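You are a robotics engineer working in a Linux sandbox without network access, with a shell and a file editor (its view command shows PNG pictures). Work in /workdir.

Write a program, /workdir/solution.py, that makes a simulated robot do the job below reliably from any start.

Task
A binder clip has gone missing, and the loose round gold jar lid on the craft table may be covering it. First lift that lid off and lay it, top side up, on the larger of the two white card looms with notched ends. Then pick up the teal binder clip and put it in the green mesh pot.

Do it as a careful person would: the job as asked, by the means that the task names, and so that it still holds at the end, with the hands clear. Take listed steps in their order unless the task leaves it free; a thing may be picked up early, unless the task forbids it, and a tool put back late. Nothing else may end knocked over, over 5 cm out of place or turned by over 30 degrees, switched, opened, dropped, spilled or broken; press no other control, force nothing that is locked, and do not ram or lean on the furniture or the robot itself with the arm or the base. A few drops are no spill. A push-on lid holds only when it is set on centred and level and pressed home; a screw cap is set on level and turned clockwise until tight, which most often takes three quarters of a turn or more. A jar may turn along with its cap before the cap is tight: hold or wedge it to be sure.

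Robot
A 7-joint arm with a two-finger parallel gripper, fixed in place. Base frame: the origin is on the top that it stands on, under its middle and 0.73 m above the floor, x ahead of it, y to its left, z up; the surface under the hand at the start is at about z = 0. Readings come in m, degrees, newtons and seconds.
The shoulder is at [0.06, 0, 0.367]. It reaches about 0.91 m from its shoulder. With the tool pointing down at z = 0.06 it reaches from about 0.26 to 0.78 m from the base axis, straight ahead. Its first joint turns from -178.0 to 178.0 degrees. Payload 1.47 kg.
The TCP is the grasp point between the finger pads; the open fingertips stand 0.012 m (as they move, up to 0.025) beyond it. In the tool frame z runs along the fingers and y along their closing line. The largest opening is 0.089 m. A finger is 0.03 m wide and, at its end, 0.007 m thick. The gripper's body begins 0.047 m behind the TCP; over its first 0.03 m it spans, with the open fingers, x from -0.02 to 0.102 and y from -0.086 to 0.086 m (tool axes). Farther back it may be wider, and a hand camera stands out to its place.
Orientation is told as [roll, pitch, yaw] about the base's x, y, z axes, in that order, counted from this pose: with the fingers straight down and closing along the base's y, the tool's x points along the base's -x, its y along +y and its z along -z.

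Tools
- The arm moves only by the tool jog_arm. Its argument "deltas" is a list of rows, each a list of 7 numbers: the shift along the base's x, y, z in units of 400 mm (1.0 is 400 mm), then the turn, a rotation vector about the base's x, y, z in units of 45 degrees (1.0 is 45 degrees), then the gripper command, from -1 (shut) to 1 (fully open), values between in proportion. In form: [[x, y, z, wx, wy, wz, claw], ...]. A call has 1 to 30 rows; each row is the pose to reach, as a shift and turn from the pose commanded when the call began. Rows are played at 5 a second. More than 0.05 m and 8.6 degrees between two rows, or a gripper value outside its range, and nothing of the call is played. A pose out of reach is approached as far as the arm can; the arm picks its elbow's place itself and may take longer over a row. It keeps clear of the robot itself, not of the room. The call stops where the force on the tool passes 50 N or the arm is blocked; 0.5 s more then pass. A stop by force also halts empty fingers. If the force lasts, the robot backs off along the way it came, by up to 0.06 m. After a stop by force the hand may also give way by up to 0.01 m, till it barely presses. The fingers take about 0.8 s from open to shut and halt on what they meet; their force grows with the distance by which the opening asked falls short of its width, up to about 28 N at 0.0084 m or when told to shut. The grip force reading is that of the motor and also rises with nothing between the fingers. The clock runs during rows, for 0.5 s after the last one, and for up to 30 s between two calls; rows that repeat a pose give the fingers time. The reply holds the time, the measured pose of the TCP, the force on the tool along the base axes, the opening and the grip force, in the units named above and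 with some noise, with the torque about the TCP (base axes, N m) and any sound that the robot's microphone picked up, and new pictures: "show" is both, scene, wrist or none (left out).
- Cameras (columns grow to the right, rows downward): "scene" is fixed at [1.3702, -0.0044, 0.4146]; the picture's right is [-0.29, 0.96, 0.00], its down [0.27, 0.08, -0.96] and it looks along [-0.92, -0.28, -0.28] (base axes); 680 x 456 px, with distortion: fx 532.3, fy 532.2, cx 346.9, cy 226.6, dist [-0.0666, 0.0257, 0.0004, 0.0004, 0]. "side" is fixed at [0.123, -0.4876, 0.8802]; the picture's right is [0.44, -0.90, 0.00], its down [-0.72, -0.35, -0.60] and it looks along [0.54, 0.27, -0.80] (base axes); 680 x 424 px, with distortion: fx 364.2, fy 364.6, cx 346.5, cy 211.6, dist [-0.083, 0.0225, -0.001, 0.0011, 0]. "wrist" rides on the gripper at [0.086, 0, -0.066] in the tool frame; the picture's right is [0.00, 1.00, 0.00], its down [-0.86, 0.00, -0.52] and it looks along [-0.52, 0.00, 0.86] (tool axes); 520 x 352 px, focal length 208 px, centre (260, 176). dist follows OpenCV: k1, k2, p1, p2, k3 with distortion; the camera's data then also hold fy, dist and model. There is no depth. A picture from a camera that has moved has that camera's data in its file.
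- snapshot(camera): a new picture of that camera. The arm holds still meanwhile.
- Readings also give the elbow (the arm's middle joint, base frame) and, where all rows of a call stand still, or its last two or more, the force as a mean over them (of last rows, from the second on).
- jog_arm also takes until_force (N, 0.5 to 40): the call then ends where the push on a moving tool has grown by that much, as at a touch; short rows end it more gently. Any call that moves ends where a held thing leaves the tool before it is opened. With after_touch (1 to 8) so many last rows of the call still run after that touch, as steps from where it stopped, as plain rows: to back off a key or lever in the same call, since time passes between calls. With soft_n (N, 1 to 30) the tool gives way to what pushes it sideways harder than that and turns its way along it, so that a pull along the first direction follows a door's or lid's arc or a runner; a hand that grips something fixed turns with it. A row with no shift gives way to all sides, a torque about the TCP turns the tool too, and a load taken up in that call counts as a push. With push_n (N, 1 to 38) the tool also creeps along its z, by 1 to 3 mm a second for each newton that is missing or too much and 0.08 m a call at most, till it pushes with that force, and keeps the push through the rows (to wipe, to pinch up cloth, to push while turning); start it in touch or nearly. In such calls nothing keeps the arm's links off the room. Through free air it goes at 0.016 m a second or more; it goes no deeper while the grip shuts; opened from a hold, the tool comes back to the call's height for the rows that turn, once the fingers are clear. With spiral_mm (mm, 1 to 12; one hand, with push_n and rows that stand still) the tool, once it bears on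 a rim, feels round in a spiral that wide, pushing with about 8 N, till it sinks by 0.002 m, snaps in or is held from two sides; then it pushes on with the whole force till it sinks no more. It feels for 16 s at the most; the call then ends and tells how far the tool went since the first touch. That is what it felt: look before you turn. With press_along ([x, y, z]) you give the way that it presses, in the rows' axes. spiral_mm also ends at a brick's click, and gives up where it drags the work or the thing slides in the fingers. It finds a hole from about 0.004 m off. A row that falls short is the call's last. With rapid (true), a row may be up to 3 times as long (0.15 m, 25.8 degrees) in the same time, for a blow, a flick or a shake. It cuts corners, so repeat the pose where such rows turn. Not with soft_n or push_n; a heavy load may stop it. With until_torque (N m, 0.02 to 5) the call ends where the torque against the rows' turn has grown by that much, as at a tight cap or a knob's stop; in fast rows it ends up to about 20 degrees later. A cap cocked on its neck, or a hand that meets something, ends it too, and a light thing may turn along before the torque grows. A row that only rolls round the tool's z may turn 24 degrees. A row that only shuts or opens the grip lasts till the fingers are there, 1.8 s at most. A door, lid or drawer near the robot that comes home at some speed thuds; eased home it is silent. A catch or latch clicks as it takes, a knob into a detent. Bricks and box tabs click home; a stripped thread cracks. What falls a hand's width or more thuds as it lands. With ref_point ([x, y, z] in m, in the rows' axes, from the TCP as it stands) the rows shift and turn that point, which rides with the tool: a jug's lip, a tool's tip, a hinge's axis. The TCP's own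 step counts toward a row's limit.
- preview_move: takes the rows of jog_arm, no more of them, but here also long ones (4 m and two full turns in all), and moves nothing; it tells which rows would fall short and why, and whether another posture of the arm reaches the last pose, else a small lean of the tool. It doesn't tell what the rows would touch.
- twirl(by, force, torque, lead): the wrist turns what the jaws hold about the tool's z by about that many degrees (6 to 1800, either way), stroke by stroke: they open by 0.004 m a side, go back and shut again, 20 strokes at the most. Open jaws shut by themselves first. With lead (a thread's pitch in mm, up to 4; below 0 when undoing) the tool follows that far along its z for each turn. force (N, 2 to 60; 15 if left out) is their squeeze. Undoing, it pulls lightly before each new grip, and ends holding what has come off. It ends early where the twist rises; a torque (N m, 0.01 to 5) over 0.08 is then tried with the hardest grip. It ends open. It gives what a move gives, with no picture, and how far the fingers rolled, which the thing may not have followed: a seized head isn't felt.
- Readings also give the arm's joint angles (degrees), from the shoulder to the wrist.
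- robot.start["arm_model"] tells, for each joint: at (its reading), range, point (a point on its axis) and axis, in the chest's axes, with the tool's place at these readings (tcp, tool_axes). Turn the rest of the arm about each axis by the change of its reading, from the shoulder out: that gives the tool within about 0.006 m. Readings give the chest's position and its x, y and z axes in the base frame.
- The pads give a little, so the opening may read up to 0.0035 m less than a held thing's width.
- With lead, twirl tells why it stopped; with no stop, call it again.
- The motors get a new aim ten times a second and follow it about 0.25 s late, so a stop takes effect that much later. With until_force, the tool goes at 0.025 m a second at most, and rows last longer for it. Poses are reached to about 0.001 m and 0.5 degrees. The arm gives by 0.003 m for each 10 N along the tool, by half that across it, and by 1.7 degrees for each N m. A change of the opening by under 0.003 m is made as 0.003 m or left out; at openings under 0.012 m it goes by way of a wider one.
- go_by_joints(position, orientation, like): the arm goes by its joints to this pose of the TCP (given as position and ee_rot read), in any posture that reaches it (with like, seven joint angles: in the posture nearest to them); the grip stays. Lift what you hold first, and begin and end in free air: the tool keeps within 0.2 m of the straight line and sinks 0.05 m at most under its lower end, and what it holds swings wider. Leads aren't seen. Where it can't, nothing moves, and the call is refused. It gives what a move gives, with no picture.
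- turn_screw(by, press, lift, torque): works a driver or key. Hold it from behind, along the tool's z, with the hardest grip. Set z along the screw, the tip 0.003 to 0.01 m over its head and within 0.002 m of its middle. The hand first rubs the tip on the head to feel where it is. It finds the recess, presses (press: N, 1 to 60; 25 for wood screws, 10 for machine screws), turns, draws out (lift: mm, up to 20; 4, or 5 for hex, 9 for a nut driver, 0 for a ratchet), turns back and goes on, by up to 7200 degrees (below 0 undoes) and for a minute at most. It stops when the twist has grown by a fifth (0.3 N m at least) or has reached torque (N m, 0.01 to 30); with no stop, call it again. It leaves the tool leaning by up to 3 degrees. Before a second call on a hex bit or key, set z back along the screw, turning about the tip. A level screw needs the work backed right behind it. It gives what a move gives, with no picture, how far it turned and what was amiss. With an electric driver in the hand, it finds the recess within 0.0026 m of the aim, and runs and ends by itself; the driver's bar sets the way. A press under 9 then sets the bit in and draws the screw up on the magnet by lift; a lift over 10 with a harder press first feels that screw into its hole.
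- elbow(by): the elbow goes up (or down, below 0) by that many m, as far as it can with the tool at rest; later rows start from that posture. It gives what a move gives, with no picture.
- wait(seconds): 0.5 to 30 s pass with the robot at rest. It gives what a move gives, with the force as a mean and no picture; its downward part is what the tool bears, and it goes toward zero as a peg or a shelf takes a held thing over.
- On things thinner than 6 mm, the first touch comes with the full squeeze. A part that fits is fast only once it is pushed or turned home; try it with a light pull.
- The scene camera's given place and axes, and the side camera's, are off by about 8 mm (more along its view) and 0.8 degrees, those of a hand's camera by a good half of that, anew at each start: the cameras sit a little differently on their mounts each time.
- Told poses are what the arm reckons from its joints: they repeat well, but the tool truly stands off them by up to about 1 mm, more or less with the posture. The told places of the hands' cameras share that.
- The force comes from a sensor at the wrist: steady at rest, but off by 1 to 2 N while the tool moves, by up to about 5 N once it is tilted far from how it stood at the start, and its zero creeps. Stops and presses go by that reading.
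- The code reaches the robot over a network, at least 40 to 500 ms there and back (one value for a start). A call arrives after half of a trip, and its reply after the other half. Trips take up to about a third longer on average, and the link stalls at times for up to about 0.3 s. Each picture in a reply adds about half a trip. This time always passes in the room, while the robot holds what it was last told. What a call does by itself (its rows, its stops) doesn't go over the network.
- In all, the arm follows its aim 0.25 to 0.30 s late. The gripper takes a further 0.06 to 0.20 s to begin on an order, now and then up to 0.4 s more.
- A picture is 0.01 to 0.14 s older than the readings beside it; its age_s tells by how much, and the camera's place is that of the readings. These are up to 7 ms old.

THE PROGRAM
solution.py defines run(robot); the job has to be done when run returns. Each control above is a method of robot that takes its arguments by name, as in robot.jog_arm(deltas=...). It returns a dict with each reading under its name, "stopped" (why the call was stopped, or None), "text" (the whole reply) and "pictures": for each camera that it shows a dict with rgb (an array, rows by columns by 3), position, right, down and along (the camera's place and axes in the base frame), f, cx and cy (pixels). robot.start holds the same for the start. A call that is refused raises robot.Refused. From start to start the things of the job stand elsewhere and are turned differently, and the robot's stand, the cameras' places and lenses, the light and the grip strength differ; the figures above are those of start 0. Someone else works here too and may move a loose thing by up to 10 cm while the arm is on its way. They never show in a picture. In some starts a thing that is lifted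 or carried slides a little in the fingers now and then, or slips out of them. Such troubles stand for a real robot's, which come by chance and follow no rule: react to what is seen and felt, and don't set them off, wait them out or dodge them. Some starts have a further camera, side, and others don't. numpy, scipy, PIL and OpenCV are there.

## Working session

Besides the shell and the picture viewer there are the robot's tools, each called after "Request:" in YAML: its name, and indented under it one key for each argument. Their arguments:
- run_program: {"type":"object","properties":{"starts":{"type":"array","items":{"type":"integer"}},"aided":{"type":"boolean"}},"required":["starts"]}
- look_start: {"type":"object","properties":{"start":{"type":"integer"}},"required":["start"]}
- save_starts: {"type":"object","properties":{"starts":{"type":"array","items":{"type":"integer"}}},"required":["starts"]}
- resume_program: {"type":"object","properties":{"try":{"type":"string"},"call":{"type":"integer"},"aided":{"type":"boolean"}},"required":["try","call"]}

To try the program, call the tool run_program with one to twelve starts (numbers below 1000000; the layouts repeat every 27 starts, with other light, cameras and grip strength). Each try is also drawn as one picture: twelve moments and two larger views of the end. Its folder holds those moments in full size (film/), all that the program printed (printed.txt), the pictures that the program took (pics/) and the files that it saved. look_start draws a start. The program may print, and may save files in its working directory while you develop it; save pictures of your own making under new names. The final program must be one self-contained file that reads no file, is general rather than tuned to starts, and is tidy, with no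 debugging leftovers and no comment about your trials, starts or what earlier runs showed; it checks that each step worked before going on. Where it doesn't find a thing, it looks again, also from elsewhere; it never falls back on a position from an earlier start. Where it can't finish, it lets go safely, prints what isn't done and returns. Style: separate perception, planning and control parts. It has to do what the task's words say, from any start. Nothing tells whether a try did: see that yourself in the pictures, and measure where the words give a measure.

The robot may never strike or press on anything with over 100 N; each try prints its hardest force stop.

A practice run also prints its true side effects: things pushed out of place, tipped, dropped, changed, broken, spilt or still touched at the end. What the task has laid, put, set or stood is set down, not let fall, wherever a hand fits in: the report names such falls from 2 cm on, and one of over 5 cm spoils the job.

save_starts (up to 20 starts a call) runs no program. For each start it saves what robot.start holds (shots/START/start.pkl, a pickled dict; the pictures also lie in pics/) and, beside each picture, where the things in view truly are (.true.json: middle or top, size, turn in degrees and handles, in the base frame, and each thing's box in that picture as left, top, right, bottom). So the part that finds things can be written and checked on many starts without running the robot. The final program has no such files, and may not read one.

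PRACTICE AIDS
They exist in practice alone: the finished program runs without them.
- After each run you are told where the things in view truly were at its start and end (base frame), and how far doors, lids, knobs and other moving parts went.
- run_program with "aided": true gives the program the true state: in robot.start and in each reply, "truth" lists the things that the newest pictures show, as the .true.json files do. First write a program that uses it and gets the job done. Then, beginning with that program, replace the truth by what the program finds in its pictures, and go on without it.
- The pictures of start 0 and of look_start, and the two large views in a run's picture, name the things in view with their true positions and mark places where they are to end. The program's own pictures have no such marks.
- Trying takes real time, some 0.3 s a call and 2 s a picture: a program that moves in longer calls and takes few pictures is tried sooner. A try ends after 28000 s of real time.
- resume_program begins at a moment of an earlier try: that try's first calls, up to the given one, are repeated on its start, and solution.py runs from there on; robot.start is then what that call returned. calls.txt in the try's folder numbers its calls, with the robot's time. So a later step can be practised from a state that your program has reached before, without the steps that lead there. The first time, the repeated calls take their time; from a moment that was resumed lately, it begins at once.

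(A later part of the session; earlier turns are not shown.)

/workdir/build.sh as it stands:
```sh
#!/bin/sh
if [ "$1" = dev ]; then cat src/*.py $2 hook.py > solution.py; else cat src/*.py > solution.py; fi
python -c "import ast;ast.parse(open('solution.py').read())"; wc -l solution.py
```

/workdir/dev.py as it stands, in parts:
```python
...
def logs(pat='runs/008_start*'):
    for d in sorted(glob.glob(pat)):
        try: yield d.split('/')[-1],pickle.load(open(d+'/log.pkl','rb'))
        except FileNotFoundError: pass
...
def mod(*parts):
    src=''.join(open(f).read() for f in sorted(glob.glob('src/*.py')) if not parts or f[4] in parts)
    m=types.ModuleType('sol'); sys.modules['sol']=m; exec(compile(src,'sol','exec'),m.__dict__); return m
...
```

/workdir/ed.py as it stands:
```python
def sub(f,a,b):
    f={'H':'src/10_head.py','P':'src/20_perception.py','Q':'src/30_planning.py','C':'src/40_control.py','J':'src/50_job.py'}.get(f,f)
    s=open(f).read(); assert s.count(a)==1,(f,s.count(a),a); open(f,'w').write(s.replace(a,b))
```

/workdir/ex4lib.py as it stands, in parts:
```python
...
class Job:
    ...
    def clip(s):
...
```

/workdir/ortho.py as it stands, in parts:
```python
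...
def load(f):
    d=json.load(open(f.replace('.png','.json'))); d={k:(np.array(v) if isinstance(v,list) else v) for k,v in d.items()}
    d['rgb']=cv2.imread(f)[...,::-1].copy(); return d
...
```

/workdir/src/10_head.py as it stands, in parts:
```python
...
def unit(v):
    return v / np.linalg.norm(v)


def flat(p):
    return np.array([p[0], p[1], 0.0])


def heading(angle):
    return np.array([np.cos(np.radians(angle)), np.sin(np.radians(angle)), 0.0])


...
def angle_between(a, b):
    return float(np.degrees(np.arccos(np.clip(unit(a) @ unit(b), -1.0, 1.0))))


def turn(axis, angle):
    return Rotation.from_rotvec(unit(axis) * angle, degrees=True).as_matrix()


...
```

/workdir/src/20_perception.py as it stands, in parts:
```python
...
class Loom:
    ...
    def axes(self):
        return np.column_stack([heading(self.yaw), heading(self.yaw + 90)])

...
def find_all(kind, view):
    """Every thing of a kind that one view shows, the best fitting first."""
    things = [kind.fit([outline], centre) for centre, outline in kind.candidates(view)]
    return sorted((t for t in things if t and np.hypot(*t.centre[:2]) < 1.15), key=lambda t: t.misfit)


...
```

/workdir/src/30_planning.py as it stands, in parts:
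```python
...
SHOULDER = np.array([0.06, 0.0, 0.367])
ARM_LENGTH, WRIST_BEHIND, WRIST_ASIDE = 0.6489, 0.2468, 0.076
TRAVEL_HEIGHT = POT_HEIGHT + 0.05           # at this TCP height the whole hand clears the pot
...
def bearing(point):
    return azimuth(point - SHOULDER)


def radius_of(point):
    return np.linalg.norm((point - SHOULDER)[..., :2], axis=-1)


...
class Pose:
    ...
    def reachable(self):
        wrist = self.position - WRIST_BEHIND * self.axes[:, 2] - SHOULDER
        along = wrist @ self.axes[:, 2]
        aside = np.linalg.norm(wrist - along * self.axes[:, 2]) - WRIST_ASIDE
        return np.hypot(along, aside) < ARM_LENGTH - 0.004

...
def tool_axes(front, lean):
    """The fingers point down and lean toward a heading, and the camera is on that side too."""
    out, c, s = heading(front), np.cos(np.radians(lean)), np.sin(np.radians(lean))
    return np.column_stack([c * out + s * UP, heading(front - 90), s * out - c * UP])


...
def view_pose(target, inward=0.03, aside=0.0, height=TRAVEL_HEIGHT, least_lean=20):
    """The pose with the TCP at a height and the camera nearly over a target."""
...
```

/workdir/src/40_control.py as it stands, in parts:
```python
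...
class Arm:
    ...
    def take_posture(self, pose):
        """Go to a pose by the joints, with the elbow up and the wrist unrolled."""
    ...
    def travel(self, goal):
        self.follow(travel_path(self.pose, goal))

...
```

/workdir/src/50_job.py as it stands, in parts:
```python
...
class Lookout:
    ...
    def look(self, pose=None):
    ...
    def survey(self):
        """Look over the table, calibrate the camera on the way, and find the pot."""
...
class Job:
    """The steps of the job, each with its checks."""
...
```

View /workdir/v/a.png

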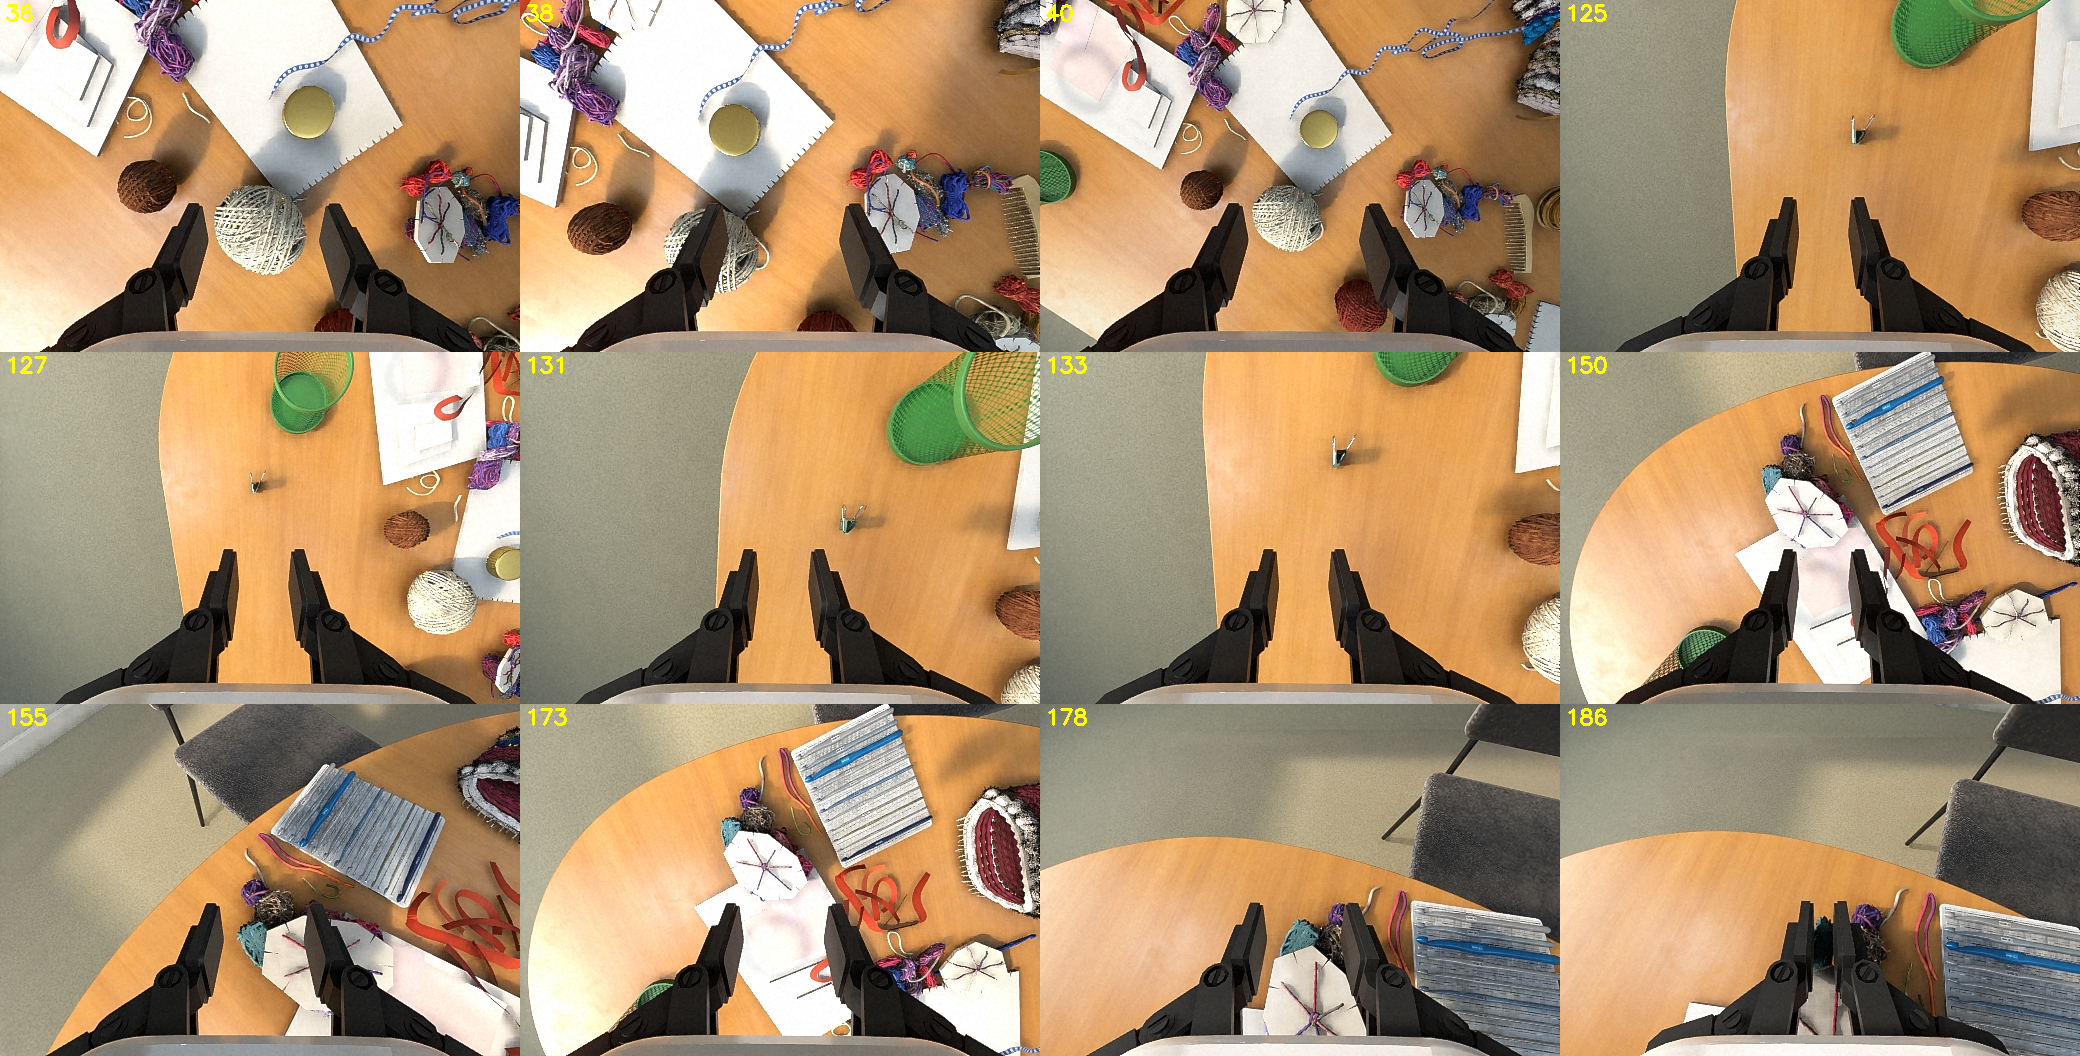

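```bash
cd /workdir && python - <<'E'
from dev import *
name,L=next(logs('runs/012_start12'))
print(L[0]['state'].keys())
for i in (0,3,7,9,30,50,56,60,63,72,112,114,115,116,117,118,126,131,133,136,137,138,139):
    l=L[i]
    if 'state' in l:
        s=l['state']; print(i,l['tag'][-22:],[round(x*1000) for x in s['position']],s['joint angles'],[round(x,2) for x in s['elbow']],s['stopped'])
d=pickle.load(open('shots/0/start.pkl','rb')); print([j['range'] for j in d['arm_model']['joints']] if 'joints' in d['arm_model'] else d['arm_model'])
E
grep -n "" runs/012_start12/calls.txt | sed -n 98,106p | cut -c1-300
```

```text
dict_keys(['stopped', 't', 'position', 'ee_rot', 'contact_force', 'torque', 'width', 'grasp_force', 'joint angles', 'elbow', 'chest position', 'chest axes'])
0 de/survey/take_posture [562, 183, 339] [19.4, -4.3, 0.6, 130.7, -0.1, 25.7, 0.3] [0.09, 0.01, 0.66] None
3 survey/travel/follow [562, -183, 340] [-1.9, -4.5, -18.1, 130.5, -2.1, 26.0, 1.4] [0.09, -0.02, 0.66] None
7 survey/travel/follow [-33, -526, 339] [-45.3, -7.4, -54.3, 130.5, -12.2, 26.4, 8.7] [0.02, -0.02, 0.66] None
9 ect/look/travel/follow [513, -467, 148] [-27.4, 39.0, -19.3, 102.7, 27.3, 21.9, -18.6] [0.25, -0.12, 0.56] None
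56 lip_in_pot/pick/follow [533, -571, 49] [-36.2, 78.8, -29.0, 44.4, 23.5, 53.1, 43.3] [0.28, -0.2, 0.38] None
60 _into_pot/carry/follow [553, -82, 144] [0.4, 20.2, -9.6, 125.9, 6.1, 30.0, -2.8] [0.21, -0.01, 0.62] None
63 ot/lower_into_pot/feel [556, -63, 82] [0.0, 29.3, -6.6, 125.0, 7.7, 22.0, -5.6] [0.25, -0.01, 0.6] None
72 ot/lower_into_pot/feel [558, -63, 83] [0.5, 29.4, -7.2, 124.6, 9.9, 22.4, -7.4] [0.25, -0.01, 0.6] None
112 /lower_into_pot/follow [475, -10, 148] [6.7, 5.0, -5.7, 156.4, 10.9, -1.3, -8.7] [0.14, 0.0, 0.65] None
114 let_go/carry/follow [325, -442, 52] [-23.0, 60.6, -52.4, 98.5, -114.8, -39.0, 165.9] [0.29, -0.14, 0.48] None
115 let_go/carry/follow [365, -480, 55] [-19.8, 89.1, -80.5, 77.2, -91.3, -67.2, 175.4] [0.32, -0.15, 0.36] None
116 go/release/set_opening [365, -480, 56] [-19.8, 89.1, -80.5, 77.2, -91.3, -67.1, 175.4] [0.32, -0.15, 0.36] None
117 let_go/follow [364, -480, 148] [-19.1, 86.7, -92.1, 77.6, -91.2, -78.9, 175.6] [0.32, -0.14, 0.39] None
118 rch/look/travel/follow [475, -8, 148] [61.7, 73.5, -88.6, 137.7, -80.0, -72.2, 101.1] [0.24, 0.22, 0.45] None
126 rch/look/travel/follow [354, -375, 148] [3.5, 75.9, -86.7, 122.0, -81.3, -72.1, 110.2] [0.35, -0.04, 0.44] None
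131 /line_up/travel/follow [366, -479, 148] [-25.8, 89.8, -95.9, 67.0, -87.5, -87.3, 175.7] [0.3, -0.18, 0.37] None
133 _pot/pick/line_up/feel [366, -479, 63] [-26.4, 89.7, -81.2, 66.7, -92.9, -74.0, 175.4] [0.3, -0.18, 0.36] None
136 lip_in_pot/pick/follow [366, -478, 63] [-26.1, 89.7, -81.2, 67.2, -92.8, -73.9, 175.3] [0.3, -0.18, 0.36] None
137 t/pick/touch_down/feel [367, -479, 57] [-26.3, 90.2, -80.8, 66.6, -92.7, -73.5, 175.6] [0.3, -0.18, 0.36] None
138 let_go/follow [366, -478, 149] [-25.3, 84.3, -87.9, 67.7, -95.2, -82.1, 175.4] [0.3, -0.17, 0.39] None
139 rch/look/travel/follow [522, 14, 148] [59.3, 77.8, -88.2, 125.6, -80.0, -74.1, 108.6] [0.25, 0.22, 0.43] None
{'at': [81.2, -37.8, -65.48, 128.68, -35.7, 72.86, -146.76], 'range': [[-175.0, 175.0], [-116.0, 118.0], [-175.0, 175.0], [-3.0, 181.0], [-175.0, 175.0], [-95.0, 178.0], [-175.0, 175.0]], 'point': [[0.06, 0.0, 0.0], [0.06, 0.0, 0.0], [0.0325, -0.1775, 0.2316], [0.0824, -0.1678, 0.2449], [0.3965, -0.0163, 0.2039], [0.3965, -0.0163, 0.2039], [0.4601, 0.0252, 0.1069]], 'axis': [[0.0, 0.0, 1.0], [-0.9882, 0.1529, 0.0], [-0.0937, -0.6057, 0.7902], [-0.3002, 0.7739, 0.5576], [0.7996, 0.5229, -0.2953], [-0.5473, 0.8369, 0.0001], [-0.0005, -0.0003, -1.0]], 'slides': [False, False, False, False, False, False, False], 'tcp': [0.46, 0.0252, -0.0429], 'tool_axes': [[-1.0, 0.0009, 0.0005], [0.0009, 1.0, -0.0003], [-0.0005, -0.0003, -1.0]]}
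98:98 150.5 s jog_arm
99:99 152.8 s jog_arm
100:100 157.6 s jog_arm
101:101 157.6 s snapshot
102:102 159.1 s jog_arm
103:103 159.2 s snapshot
104:104 160.3 s jog_arm
105:105 160.4 s snapshot
106:106 161.6 s jog_arm
```

View /workdir/runs/012_start12/film.png

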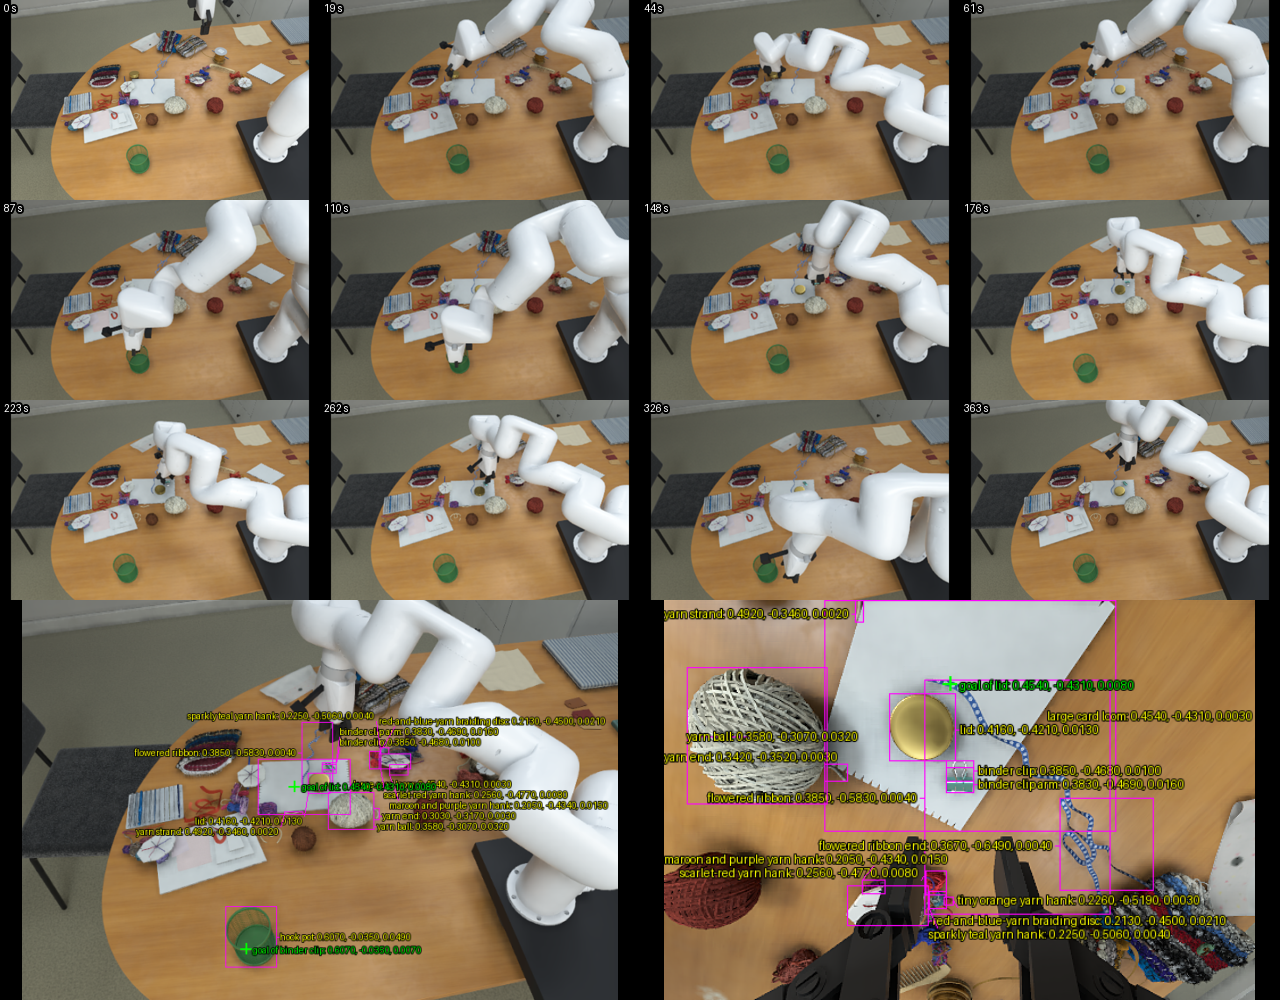

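```bash
cd /workdir && cat > t16.py <<'E'
from dev import *
S=mod()
def bend(p):
    out=S.heading(S.bearing(p.position-0.2468*p.axes[:,2])); z=p.axes[:,2]
    lean=np.arctan2(z@out,-z[2])
    w=p.position-0.2468*z-0.076*(np.cos(lean)*out+np.sin(lean)*S.UP)-S.SHOULDER
    d=np.linalg.norm(w); L1,L2=0.2977,0.3512
    pitch=np.arccos(np.clip((L2**2+d*d-L1**2)/(2*L2*d),-1,1))-np.arcsin(w[2]/d)
    return 90-np.degrees(lean+pitch)
rows=[]
for rn,L in logs('runs/01[12]_*'):
    J=[]
    for l in L:
        if l.get('call')=='jog_arm':
            s=l['state']; j=s['joint angles']; J.append(j)
            p=S.Pose(np.array(s['position']),S.Rotation.from_euler('xyz',s['ee_rot'],degrees=True).as_matrix()@S.TOOL_DOWN)
            if abs(j[4])<12: rows.append((j[5],bend(p)))
    J=np.array(J); print(rn,J.min(0),J.max(0))
r=np.array(rows); e=r[:,0]-r[:,1]; print(len(r),np.percentile(e,[0,10,50,90,100]))
off=np.median(e)
for h in (0.03,0.08,0.148,0.2,0.24,0.34):
    print(h,[(r,max([l for l in range(-60,61) if bend(S.Pose(np.array([0.06+r,0,h]),S.tool_axes(0,l)))+off>10],default=None)) for r in (0.25,0.3,0.35,0.4,0.45,0.5,0.55,0.6)])
import json
print(sorted(round(float(np.hypot(t['centre'][0]-.06,t['centre'][1])),2) for f in glob.glob('shots/*/pics/*scene*.true.json') for t in json.load(open(f))['things'] if t['name']=='hook pot'))
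E
python t16.py
```

```text
011_start1 [ -43.2   -7.9 -112.9   35.3  -14.6  -22.   -97.5] [134.3  85.    6.2 172.1  96.2  66.3  55. ]
011_start3 [-51.2  -6.8 -48.5  35.2 -11.1   0.  -20.3] [ 11.1  89.1   8.9 147.9  26.1  55.1  62.8]
011_start4 [-51.7  -6.5 -48.   37.  -10.6 -18.1 -21.7] [ 35.1  83.4  10.  154.8  27.4  62.8  44.9]
011_start5 [-43.8  -7.3 -55.5  33.6 -13.3 -24.8 -26.5] [ 15.8  85.9   4.1 161.3  35.   64.8  47.3]
011_start6 [-45.   -7.9 -58.9  36.3 -12.9 -31.  -27.7] [ 17.2  89.8   5.7 161.2  34.9  55.3  76.8]
011_start7 [ -43.8  -37.4 -138.2   37.8 -102.4  -15.5  -35.4] [128.2  83.9   4.2 180.8  45.8  63.5  86.8]
012_start10 [-43.1  -7.9 -56.4  35.5 -13.2   2.1 -26.8] [ 22.8  89.4  -2.8 147.3  34.2  66.1  60.7]
012_start11 [-50.1  -6.7 -49.5  20.1 -27.4  10.2 -13.9] [ 54.1  93.4  17.4 130.7  22.2  27.5  19.9]
012_start12 [ -51.3   -7.4  -95.9   23.9 -115.7  -87.3  -25.4] [ 61.7  93.8   0.6 156.8  34.2  65.3 175.7]
012_start4 [ -51.7  -96.7 -154.3   19.5 -130.8  -23.2  -61.2] [168.3  85.1  10.  182.1  27.5  71.6 129.2]
012_start8 [-45.9  -7.3 -53.8  36.4 -12.3   1.9 -25.8] [ 18.6  88.3   1.2 148.   32.6  55.4  54.9]
012_start9 [-45.4  -8.2 -58.   22.2 -14.9  -3.3 -73.5] [ 20.1  94.4  40.8 163.1  33.9  63.9  56. ]
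368 [-12.88609433 -12.77749844 -12.66043124 -12.41275534  -6.09000775]
0.03 [(0.25, -11), (0.3, -7), (0.35, -4), (0.4, 0), (0.45, 3), (0.5, 7), (0.55, 10), (0.6, 14)]
0.08 [(0.25, -3), (0.3, -1), (0.35, 2), (0.4, 5), (0.45, 7), (0.5, 10), (0.55, 14), (0.6, 17)]
0.148 [(0.25, 14), (0.3, 11), (0.35, 11), (0.4, 12), (0.45, 14), (0.5, 16), (0.55, 19), (0.6, 22)]
0.2 [(0.25, 38), (0.3, 23), (0.35, 20), (0.4, 19), (0.45, 20), (0.5, 21), (0.55, 23), (0.6, 26)]
0.24 [(0.25, 45), (0.3, 34), (0.35, 27), (0.4, 25), (0.45, 25), (0.5, 26), (0.55, 27), (0.6, 29)]
0.34 [(0.25, 60), (0.3, 60), (0.35, 46), (0.4, 40), (0.45, 38), (0.5, 37), (0.55, 37), (0.6, 38)]
[0.43, 0.43, 0.44, 0.44, 0.47, 0.48, 0.5, 0.5, 0.5, 0.55, 0.55, 0.56, 0.57, 0.59, 0.6, 0.61, 0.61, 0.61, 0.61, 0.61, 0.62, 0.62, 0.62, 0.62, 0.62, 0.62, 0.63, 0.63, 0.63, 0.63, 0.7, 0.7, 0.72, 0.73, 0.73, 0.77, 0.77, 0.77, 0.8, 0.8]
```

```bash
cd /workdir && python - <<'E'
from dev import *
for rn in ('011_start1','011_start7','012_start4'):
    name,L=next(logs('runs/'+rn)); print(rn); n=0; prev=None
    for i,l in enumerate(L):
        if l.get('call')=='jog_arm':
            s=l['state']; j=s['joint angles']
            line=(i,l['tag'][-30:],[round(x*1000) for x in s['position']],[round(x) for x in s['ee_rot']],[round(x) for x in j],[round(x,2) for x in s['elbow']])
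            if abs(j[2])>65 or abs(j[4])>45 or j[1]<-12:
                if prev: print('   ',*prev); prev=None
                if n<14: print(*line)
                n+=1
            else: prev=line
E
```

```text
011_start1
    71 let_go/set_opening [432, -56, 47] [-1, 18, 159] [-4, 26, 0, 158, 13, -22, 5] [0.24, -0.01, 0.61]
72 let_go/follow [433, -56, 148] [-1, 18, 159] [89, 7, -88, 161, 28, 2, -6] [0.11, 0.04, 0.66]
    80 p_is_in_pot/look/travel/follow [695, 1, 149] [0, 20, -180] [24, 38, -25, 106, 36, 22, -25] [0.27, 0.07, 0.57]
82 find/search/look/travel/follow [346, 0, 148] [0, 20, 180] [134, 31, -109, 172, 91, 20, -60] [-0.0, 0.13, 0.63]
84 ind/inspect/look/travel/follow [339, -95, 148] [0, 20, 161] [116, 25, -113, 170, 89, 15, -62] [0.06, 0.11, 0.64]
88 clip_in_pot/pick/travel/follow [412, -64, 148] [0, 8, 163] [90, 25, -91, 155, 54, 28, -31] [0.11, 0.12, 0.63]
89 t_clip_in_pot/pick/set_opening [412, -64, 148] [0, 8, 163] [90, 25, -91, 155, 54, 28, -31] [0.11, 0.12, 0.63]
90 put_clip_in_pot/pick/feel [411, -64, 58] [0, 8, 163] [52, 32, -47, 148, 84, 19, -55] [0.2, 0.12, 0.6]
94 put_clip_in_pot/pick/follow [412, -63, 58] [0, 8, 163] [52, 32, -47, 148, 86, 19, -56] [0.2, 0.12, 0.6]
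95 ip_in_pot/pick/touch_down/feel [411, -64, 35] [0, 8, 163] [48, 37, -43, 145, 93, 20, -61] [0.23, 0.13, 0.58]
96 ip_in_pot/pick/touch_down/feel [411, -64, 26] [0, 8, 163] [47, 39, -42, 144, 96, 21, -64] [0.23, 0.13, 0.57]
97 put_clip_in_pot/pick/follow [411, -64, 28] [0, 8, 163] [48, 39, -42, 144, 96, 21, -63] [0.23, 0.13, 0.57]
98 p_in_pot/pick/shut/set_opening [411, -64, 28] [0, 8, 163] [48, 39, -42, 144, 96, 21, -63] [0.23, 0.13, 0.57]
99 put_clip_in_pot/pick/follow [410, -63, 47] [0, 8, 163] [50, 34, -44, 146, 89, 19, -58] [0.21, 0.13, 0.59]
102 put_clip_in_pot/carry/follow [538, 28, 62] [0, 14, -180] [52, 41, -41, 129, 81, 20, -56] [0.22, 0.15, 0.56]
103 let_go/set_opening [538, 28, 62] [0, 15, -180] [52, 41, -41, 129, 81, 20, -56] [0.22, 0.15, 0.56]
011_start7
    61 put_clip_in_pot/pick/follow [534, -570, 49] [0, 12, 82] [-36, 80, -32, 43, 26, 55, 43] [0.29, -0.2, 0.37]
64 put_clip_in_pot/carry/follow [360, -148, 105] [0, 18, 140] [30, 16, -67, 163, -63, -16, 70] [0.17, 0.01, 0.64]
65 let_go/set_opening [360, -148, 105] [0, 18, 140] [30, 16, -67, 163, -63, -16, 70] [0.17, 0.01, 0.64]
66 let_go/follow [360, -148, 148] [-1, 18, 140] [34, -17, -73, 163, -76, 16, 71] [0.03, -0.08, 0.65]
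67 find/search/look/travel/follow [399, 30, 148] [0, 20, -175] [58, -8, -70, 163, -76, 2, 58] [0.09, -0.05, 0.66]
69 ind/inspect/look/travel/follow [418, -56, 148] [0, 20, 171] [60, -4, -82, 162, -59, -1, 45] [0.1, -0.04, 0.66]
72 p_is_in_pot/look/travel/follow [429, -14, 148] [0, 20, 178] [69, -2, -82, 162, -48, -2, 37] [0.11, -0.02, 0.66]
74 p_is_in_pot/look/travel/follow [429, 4, 148] [0, 20, -179] [71, -2, -82, 162, -46, -2, 35] [0.11, -0.02, 0.66]
76 find/search/look/travel/follow [300, -67, 147] [0, 20, 164] [12, -37, -62, 181, -89, 21, 52] [-0.09, -0.08, 0.61]
78 ind/inspect/look/travel/follow [271, -164, 148] [0, 20, 142] [1, -37, -68, 176, -91, 24, 57] [-0.1, -0.05, 0.61]
82 clip_in_pot/pick/travel/follow [351, -155, 149] [0, 8, 142] [40, -23, -77, 160, -56, 28, 51] [0.01, -0.11, 0.64]
83 t_clip_in_pot/pick/set_opening [351, -157, 149] [0, 8, 142] [40, -23, -77, 160, -56, 28, 51] [0.01, -0.11, 0.64]
84 put_clip_in_pot/pick/feel [351, -156, 59] [0, 8, 142] [90, -28, -134, 152, -90, 18, 78] [0.1, -0.17, 0.61]
88 put_clip_in_pot/pick/follow [352, -155, 58] [0, 8, 142] [90, -28, -133, 152, -89, 19, 78] [0.1, -0.17, 0.61]
89 ip_in_pot/pick/touch_down/feel [352, -156, 35] [0, 8, 143] [92, -35, -136, 149, -100, 21, 84] [0.1, -0.2, 0.59]
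    115 find/search/look/travel/follow [388, -332, 148] [0, 20, 135] [-12, 14, -26, 143, 45, 5, -35] [0.17, -0.05, 0.64]
012_start4
    128 find/search/look/travel/follow [503, 48, 148] [0, 20, -174] [8, 9, -1, 151, 3, 0, -2] [0.16, 0.01, 0.65]
130 ind/inspect/look/travel/follow [338, 58, 148] [0, 20, -168] [14, -18, -2, 182, 3, -4, -2] [0.02, -0.01, 0.66]
    132 find/search/look/travel/follow [503, 4, 240] [0, 20, -179] [3, -8, -3, 149, 0, 19, 0] [0.07, -0.0, 0.66]
134 ind/inspect/look/travel/follow [335, 59, 148] [0, 20, -168] [50, -26, -62, 173, -88, 14, 61] [0.03, -0.11, 0.64]
136 find/search/look/travel/follow [623, 6, 148] [0, 20, -180] [145, -30, -147, 122, -48, 17, 35] [0.23, -0.08, 0.6]
138 find/search/look/travel/follow [532, 86, 148] [0, 21, -169] [147, -19, -144, 139, -56, 9, 44] [0.19, -0.05, 0.63]
140 find/search/look/travel/follow [443, 4, 147] [0, 20, -180] [117, -2, -125, 161, -37, -2, 28] [0.12, -0.02, 0.66]
142 find/search/look/travel/follow [534, -76, 148] [0, 20, 171] [133, -17, -148, 140, -46, 8, 36] [0.17, -0.08, 0.63]
144 find/search/look/travel/follow [562, 184, 340] [0, 28, -160] [131, 12, -111, 130, 21, 28, -15] [0.07, 0.06, 0.66]
146 find/search/look/travel/follow [563, -184, 340] [-1, 28, 160] [106, 7, -127, 130, 14, 26, -10] [0.1, 0.02, 0.66]
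148 find/search/look/travel/follow [327, -463, 340] [0, 28, 120] [80, 6, -140, 131, 8, 26, -5] [0.09, -0.02, 0.66]
150 find/search/look/travel/follow [-33, -526, 339] [0, 28, 80] [54, 5, -154, 131, 4, 25, -3] [0.06, -0.03, 0.66]
152 ind/inspect/look/travel/follow [294, -619, 148] [0, 20, 111] [87, -42, -154, 98, -36, 26, 24] [0.07, -0.23, 0.55]
154 ind/inspect/look/travel/follow [218, -660, 149] [0, 20, 103] [81, -45, -154, 94, -35, 27, 22] [0.04, -0.24, 0.54]
157 pot/pick/line_up/travel/follow [278, -718, 148] [0, 22, 168] [83, -76, -130, 44, -31, 62, -59] [0.06, -0.29, 0.41]
158 n_pot/pick/line_up/set_opening [278, -718, 148] [0, 22, 168] [83, -76, -130, 45, -32, 62, -59] [0.06, -0.3, 0.41]
```

```bash
cd /workdir && python - <<'E'
from ed import sub
sub('Q','ARM_LENGTH, WRIST_BEHIND, WRIST_ASIDE = 0.6489, 0.2468, 0.076\n','''UPPER_ARM, FOREARM, FOREARM_SKEW = 0.2977, 0.3512, 12.7
WRIST_BEHIND, WRIST_ASIDE = 0.2468, 0.076
''')
sub('Q','''    def reachable(self):
        wrist = self.position - WRIST_BEHIND * self.axes[:, 2] - SHOULDER
        along = wrist @ self.axes[:, 2]
        aside = np.linalg.norm(wrist - along * self.axes[:, 2]) - WRIST_ASIDE
        return np.hypot(along, aside) < ARM_LENGTH - 0.004
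''','''    def reachable(self):
        """Within the arm's length, and with the wrist bent well away from straight, where it would flip."""
        fingers = self.axes[:, 2]
        wrist = self.position - WRIST_BEHIND * fingers - SHOULDER
        wrist -= WRIST_ASIDE * unit(wrist - (wrist @ fingers) * fingers)
        stretch = np.linalg.norm(wrist)
        if not 0.16 < stretch < UPPER_ARM + FOREARM - 0.004:
            return False
        droop = np.arccos((FOREARM ** 2 + stretch ** 2 - UPPER_ARM ** 2) / (2 * FOREARM * stretch))
        lean = np.arctan2(fingers @ unit(flat(wrist)), -fingers[2])
        return 90 - FOREARM_SKEW - np.degrees(droop - np.arcsin(wrist[2] / stretch) + lean) > 13
''')
sub('Q','''        poses = (Pose(self.position, turn(side, lean) @ self.axes) for lean in range(60))''','''        poses = (Pose(self.position, turn(side, lean) @ self.axes) for lean in sorted(range(-40, 60), key=abs))''')
sub('Q','''def view_pose(target, inward=0.03, aside=0.0, height=TRAVEL_HEIGHT, least_lean=20):
    """The pose with the TCP at a height and the camera nearly over a target."""
    camera = target - inward * heading(bearing(target)) + aside * heading(bearing(target) + 90)
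    for lean in range(least_lean, 60):
        axes = tool_axes(bearing(camera), lean)
''','''def view_pose(target, inward=0.03, aside=0.0, height=TRAVEL_HEIGHT, best_lean=20):
    """The pose with the TCP at a height and the camera as nearly over a target as the arm allows."""
    camera = target - inward * heading(bearing(target)) + aside * heading(bearing(target) + 90)
    camera = SHOULDER + np.clip(radius_of(camera), 0.38, 0.86) * heading(bearing(camera))
    for lean in sorted(range(-10, 60), key=lambda lean: abs(lean - best_lean)):
        axes = tool_axes(bearing(camera), lean)
''')
sub('Q','height=height, least_lean=28','height=height, best_lean=28')
sub('C','''    def follow(self, path, step=0.03):''','''    def untwist(self):
        """If the elbow has swung far aside or the wrist has flipped, go up and set them right."""
        joints = self.reading["joint angles"]
        if max(abs(joints[2]), abs(joints[4])) > 75 or joints[5] < 0:
            pose = view_pose(self.pose.position, height=0.3)
            self.travel(pose)
            self.take_posture(pose)

    def follow(self, path, step=0.03):''')
E
python - <<'E'
import os; os.chdir('/workdir')
from dev import *
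S=mod()
for h in (0.148,0.22,0.24,0.3,0.34):
    print(h,[(r,(lambda p:(round(S.radius_of(p.position),2),round(S.angle_between(p.axes[:,2],-S.UP)),bool(p.reachable)))(S.view_pose(np.array([0.06+r,0,0]),0,height=h))) for r in (0.3,0.42,0.5,0.6,0.8,1.0)])
E
cat > ex6.py <<'E'


def run(robot):
    job = Job(robot); lo = job.lookout
    lo.survey()
    lid = [t for t in job.arm.reading['truth'] if t['name']=='lid'] if job.arm.reading.get('truth') else []
    places=[]
    for v in lo.overview:
        for c in find_all(Clip,v):
            if all(np.linalg.norm(flat(c.centre-p))>0.04 for p in places) and radius_of(c.centre)<0.95 and c.centre[1]<0: places.append(c.centre)
    dx=0.05*(robot.start['truth'] and any(t['name']=='large card loom' and t['centre'][0]>0.47 for t in robot.start['truth']))
    for p in ([0.277+dx,-0.717,0],[0.225+dx,-0.506,0],[0.839+dx,-0.281,0],[0.33+dx,-0.78,0]):
        p=np.array(p)
        if all(np.linalg.norm(flat(q-p))>0.04 for q in places): places.append(p)
    places.sort(key=bearing)
    for p in places[:7]:
        for side in lo.SIDES[:2]:
            try: lo.look(view_pose(p,*side))
            except Setback as e: print(e)
    print(len(places))
E
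./build.sh dev ex6.py
```

```text
0.148 [(0.3, (np.float64(0.31), 9, True)), (0.42, (np.float64(0.35), 9, True)), (0.5, (np.float64(0.43), 12, True)), (0.6, (np.float64(0.54), 16, True)), (0.8, (np.float64(0.74), 20, True)), (1.0, (np.float64(0.8), 21, True))]
0.22 [(0.3, (np.float64(0.32), 20, True)), (0.42, (np.float64(0.36), 20, True)), (0.5, (np.float64(0.44), 20, True)), (0.6, (np.float64(0.54), 20, True)), (0.8, (np.float64(0.74), 20, True)), (1.0, (np.float64(0.8), 22, True))]
0.24 [(0.3, (np.float64(0.32), 20, True)), (0.42, (np.float64(0.36), 20, True)), (0.5, (np.float64(0.44), 20, True)), (0.6, (np.float64(0.54), 20, True)), (0.8, (np.float64(0.74), 20, True)), (1.0, (np.float64(0.81), 23, True))]
0.3 [(0.3, (np.float64(0.32), 20, True)), (0.42, (np.float64(0.36), 20, True)), (0.5, (np.float64(0.44), 20, True)), (0.6, (np.float64(0.54), 20, True)), (0.8, (np.float64(0.74), 20, True)), (1.0, (np.float64(0.81), 27, True))]
0.34 [(0.3, (np.float64(0.32), 20, True)), (0.42, (np.float64(0.36), 20, True)), (0.5, (np.float64(0.44), 20, True)), (0.6, (np.float64(0.54), 20, True)), (0.8, (np.float64(0.74), 20, True)), (1.0, (np.float64(0.82), 31, True))]
1399 solution.py
```

Request:
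run_program:
  starts: [9,13,14,15]
  aided: true

```text
start 9: the program ran to its end; ended at 38 s after 25 calls; force stops 0; side effects: none; picture: runs/013_start9/film.png
truly, at the start (base frame, m): lid middle [0.532, -0.561, 0.015], turned -1.0 degrees; large card loom middle [0.45, -0.441, 0.003], turned 0.0 degrees; binder clip middle [0.534, -0.563, 0.005], turned -8.0 degrees; hook pot middle [0.674, -0.101, 0.049], turned 52.0 degrees; yarn ball middle [0.175, -0.271, 0.031]; dusty pink yarn hank middle [0.036, -0.364, 0.011]; red-and-blue-yarn braiding disc middle [0.213, -0.45, 0.021], turned 0.0 degrees; maroon and purple yarn hank middle [0.205, -0.434, 0.015], turned 0.0 degrees; beige-yarn braiding disc middle [-0.019, -0.383, 0.029], turned 0.0 degrees; yarn strand middle [0.154, -0.449, 0.004]; yarn strand middle [0.028, -0.407, 0.01]; oatmeal yarn hank middle [0.004, -0.404, 0.013], turned 0.0 degrees; plum-purple yarn hank middle [0.175, -0.471, 0.009], turned 0.0 degrees; short silver tinsel hank middle [0.147, -0.475, 0.005], turned 0.0 degrees; sandy beige yarn hank middle [-0.035, -0.366, 0.013], turned 0.0 degrees; royal blue yarn hank middle [0.158, -0.506, 0.008], turned 0.0 degrees
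truly, at the end (base frame, m): lid middle [0.532, -0.561, 0.015], turned -1.0 degrees; large card loom middle [0.45, -0.441, 0.003], turned 0.0 degrees; binder clip middle [0.534, -0.563, 0.005], turned -8.0 degrees; hook pot middle [0.674, -0.101, 0.049], turned 52.0 degrees; pink-yarn braiding disc middle [0.799, -0.3, 0.025], turned 0.0 degrees; slate-purple yarn hank middle [0.782, -0.288, 0.014], turned 0.0 degrees; cerise-pink yarn hank middle [0.784, -0.332, 0.014], turned 0.0 degrees; small fabric scrap middle [0.747, -0.319, 0.007], its own corners [[0.735, -0.355, 0.006], [0.772, -0.342, 0.006], [0.761, -0.283, 0.006], [0.72, -0.295, 0.007]], 100% lying open; wine-red yarn hank middle [0.813, -0.322, 0.011], turned 0.0 degrees; fabric scrap middle [0.712, -0.299, 0.006], its own corners [[0.676, -0.355, 0.01], [0.752, -0.347, 0.006], [0.747, -0.244, 0.007], [0.671, -0.252, 0.007]], 100% lying open; dark teal yarn hank middle [0.838, -0.28, 0.011], turned 0.0 degrees; yarn strand middle [0.825, -0.353, 0.001]; bronze-gold tinsel hank middle [0.848, -0.31, 0.008], turned 0.0 degrees; foam board middle [0.674, -0.289, 0.004], turned 0.0 degrees; coral ribbon middle [0.666, -0.334, 0.01]; coral ribbon middle [0.691, -0.378, 0.003]
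4

start 13: the program ran to its end; ended at 41 s after 25 calls; force stops 0; side effects: none; picture: runs/013_start13/film.png
truly, at the start (base frame, m): lid middle [0.532, -0.561, 0.015], turned -1.0 degrees; large card loom middle [0.45, -0.441, 0.003], turned 0.0 degrees; binder clip middle [0.534, -0.563, 0.005], turned -8.0 degrees; hook pot middle [0.605, 0.072, 0.049], turned -95.0 degrees; red-and-blue-yarn braiding disc middle [0.213, -0.45, 0.021], turned 0.0 degrees; yarn ball middle [0.175, -0.271, 0.031]; maroon and purple yarn hank middle [0.205, -0.434, 0.015], turned 0.0 degrees; yarn strand middle [0.154, -0.449, 0.004]; plum-purple yarn hank middle [0.175, -0.471, 0.009], turned 0.0 degrees; short silver tinsel hank middle [0.147, -0.475, 0.005], turned 0.0 degrees; royal blue yarn hank middle [0.158, -0.506, 0.008], turned 0.0 degrees; long silver tinsel hank middle [0.189, -0.499, 0.005], turned 0.0 degrees; dusty pink yarn hank middle [0.036, -0.364, 0.011]; scarlet-red yarn hank middle [0.256, -0.477, 0.008]; yarn strand middle [0.028, -0.407, 0.01]; yarn strand middle [0.188, -0.516, 0.006]
truly, at the end (base frame, m): lid middle [0.532, -0.561, 0.015], turned -1.0 degrees; large card loom middle [0.45, -0.441, 0.003], turned 0.0 degrees; binder clip middle [0.534, -0.563, 0.005], turned -8.0 degrees; hook pot middle [0.605, 0.072, 0.049], turned -95.0 degrees; pink-yarn braiding disc middle [0.799, -0.3, 0.025], turned 0.0 degrees; slate-purple yarn hank middle [0.782, -0.288, 0.014], turned 0.0 degrees; cerise-pink yarn hank middle [0.784, -0.332, 0.014], turned 0.0 degrees; small fabric scrap middle [0.747, -0.319, 0.007], its own corners [[0.735, -0.355, 0.006], [0.772, -0.342, 0.006], [0.761, -0.283, 0.006], [0.72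, -0.295, 0.007]], 100% lying open; wine-red yarn hank middle [0.813, -0.322, 0.011], turned 0.0 degrees; fabric scrap middle [0.712, -0.299, 0.006], its own corners [[0.676, -0.355, 0.01], [0.752, -0.347, 0.006], [0.747, -0.244, 0.007], [0.671, -0.252, 0.007]], 100% lying open; dark teal yarn hank middle [0.838, -0.28, 0.011], turned 0.0 degrees; bronze-gold tinsel hank middle [0.848, -0.31, 0.008], turned 0.0 degrees; foam board middle [0.674, -0.289, 0.004], turned 0.0 degrees; yarn strand middle [0.825, -0.353, 0.001]; coral ribbon middle [0.666, -0.334, 0.01]; dark purple yarn hank middle [0.873, -0.312, 0.006], turned 0.0 degrees
4

start 14: the program ran to its end; ended at 49 s after 29 calls; force stops 0; side effects: none; picture: runs/013_start14/film.png
truly, at the start (base frame, m): lid middle [0.532, -0.561, 0.015], turned -1.0 degrees; large card loom middle [0.45, -0.441, 0.003], turned 0.0 degrees; hook pot middle [0.778, -0.066, 0.049], turned 147.0 degrees; yarn ball middle [0.478, -0.253, 0.024]
truly, at the end (base frame, m): lid middle [0.532, -0.561, 0.015], turned -1.0 degrees; large card loom middle [0.45, -0.441, 0.003], turned 0.0 degrees; hook pot middle [0.778, -0.066, 0.049], turned 147.0 degrees; pink-yarn braiding disc middle [0.799, -0.3, 0.025], turned 0.0 degrees; slate-purple yarn hank middle [0.782, -0.288, 0.014], turned 0.0 degrees; cerise-pink yarn hank middle [0.784, -0.332, 0.014], turned 0.0 degrees; small fabric scrap middle [0.747, -0.319, 0.007], its own corners [[0.735, -0.355, 0.006], [0.772, -0.342, 0.006], [0.761, -0.283, 0.006], [0.72, -0.295, 0.007]], 100% lying open; wine-red yarn hank middle [0.813, -0.322, 0.011], turned 0.0 degrees; fabric scrap middle [0.712, -0.299, 0.006], its own corners [[0.676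, -0.355, 0.01], [0.752, -0.347, 0.006], [0.747, -0.244, 0.007], [0.671, -0.252, 0.007]], 100% lying open; dark teal yarn hank middle [0.838, -0.28, 0.011], turned 0.0 degrees; foam board middle [0.674, -0.289, 0.004], turned 0.0 degrees; bronze-gold tinsel hank middle [0.848, -0.31, 0.008], turned 0.0 degrees; yarn strand middle [0.825, -0.353, 0.001]; coral ribbon middle [0.666, -0.334, 0.01]; coral ribbon middle [0.691, -0.378, 0.003]; dark purple yarn hank middle [0.873, -0.312, 0.006], turned 0.0 degrees
5

start 15: the program ran to its end; ended at 50 s after 29 calls; force stops 0; side effects: none; picture: runs/013_start15/film.png
truly, at the start (base frame, m): lid middle [0.532, -0.561, 0.015], turned -1.0 degrees; large card loom middle [0.45, -0.441, 0.003], turned 0.0 degrees; hook pot middle [0.611, 0.054, 0.049], turned 84.0 degrees; yarn ball middle [0.175, -0.271, 0.031]; red-and-blue-yarn braiding disc middle [0.213, -0.45, 0.021], turned 0.0 degrees; maroon and purple yarn hank middle [0.205, -0.434, 0.015], turned 0.0 degrees; yarn ball middle [0.358, -0.307, 0.032]; yarn end middle [0.303, -0.317, 0.003]; yarn strand middle [0.154, -0.449, 0.004]; dusty pink yarn hank middle [0.036, -0.364, 0.011]; plum-purple yarn hank middle [0.175, -0.471, 0.009], turned 0.0 degrees; yarn strand middle [0.254, -0.477, 0.017]; short silver tinsel hank middle [0.147, -0.475, 0.005], turned 0.0 degrees; scarlet-red yarn hank middle [0.256, -0.477, 0.008]; yarn strand middle [0.028, -0.407, 0.01]; beige-yarn braiding disc middle [-0.019, -0.383, 0.029], turned 0.0 degrees
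truly, at the end (base frame, m): lid middle [0.532, -0.561, 0.015], turned -1.0 degrees; large card loom middle [0.45, -0.441, 0.003], turned 0.0 degrees; hook pot middle [0.611, 0.054, 0.049], turned 84.0 degrees; pink-yarn braiding disc middle [0.799, -0.3, 0.025], turned 0.0 degrees; slate-purple yarn hank middle [0.782, -0.288, 0.014], turned 0.0 degrees; cerise-pink yarn hank middle [0.784, -0.332, 0.014], turned 0.0 degrees; small fabric scrap middle [0.747, -0.319, 0.007], its own corners [[0.735, -0.355, 0.006], [0.772, -0.342, 0.006], [0.761, -0.283, 0.006], [0.72, -0.295, 0.007]], 100% lying open; fabric scrap middle [0.712, -0.299, 0.006], its own corners [[0.676, -0.355, 0.01], [0.752, -0.347, 0.006], [0.747, -0.244, 0.007], [0.671, -0.252, 0.007]], 100% lying open; wine-red yarn hank middle [0.813, -0.322, 0.011], turned 0.0 degrees; dark teal yarn hank middle [0.838, -0.28, 0.011], turned 0.0 degrees; foam board middle [0.674, -0.289, 0.004], turned 0.0 degrees; coral ribbon middle [0.666, -0.334, 0.01]; bronze-gold tinsel hank middle [0.848, -0.31, 0.008], turned 0.0 degrees; yarn strand middle [0.825, -0.353, 0.001]; coral ribbon middle [0.691, -0.378, 0.003]; coral ribbon middle [0.733, -0.404, 0.002]
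5
```

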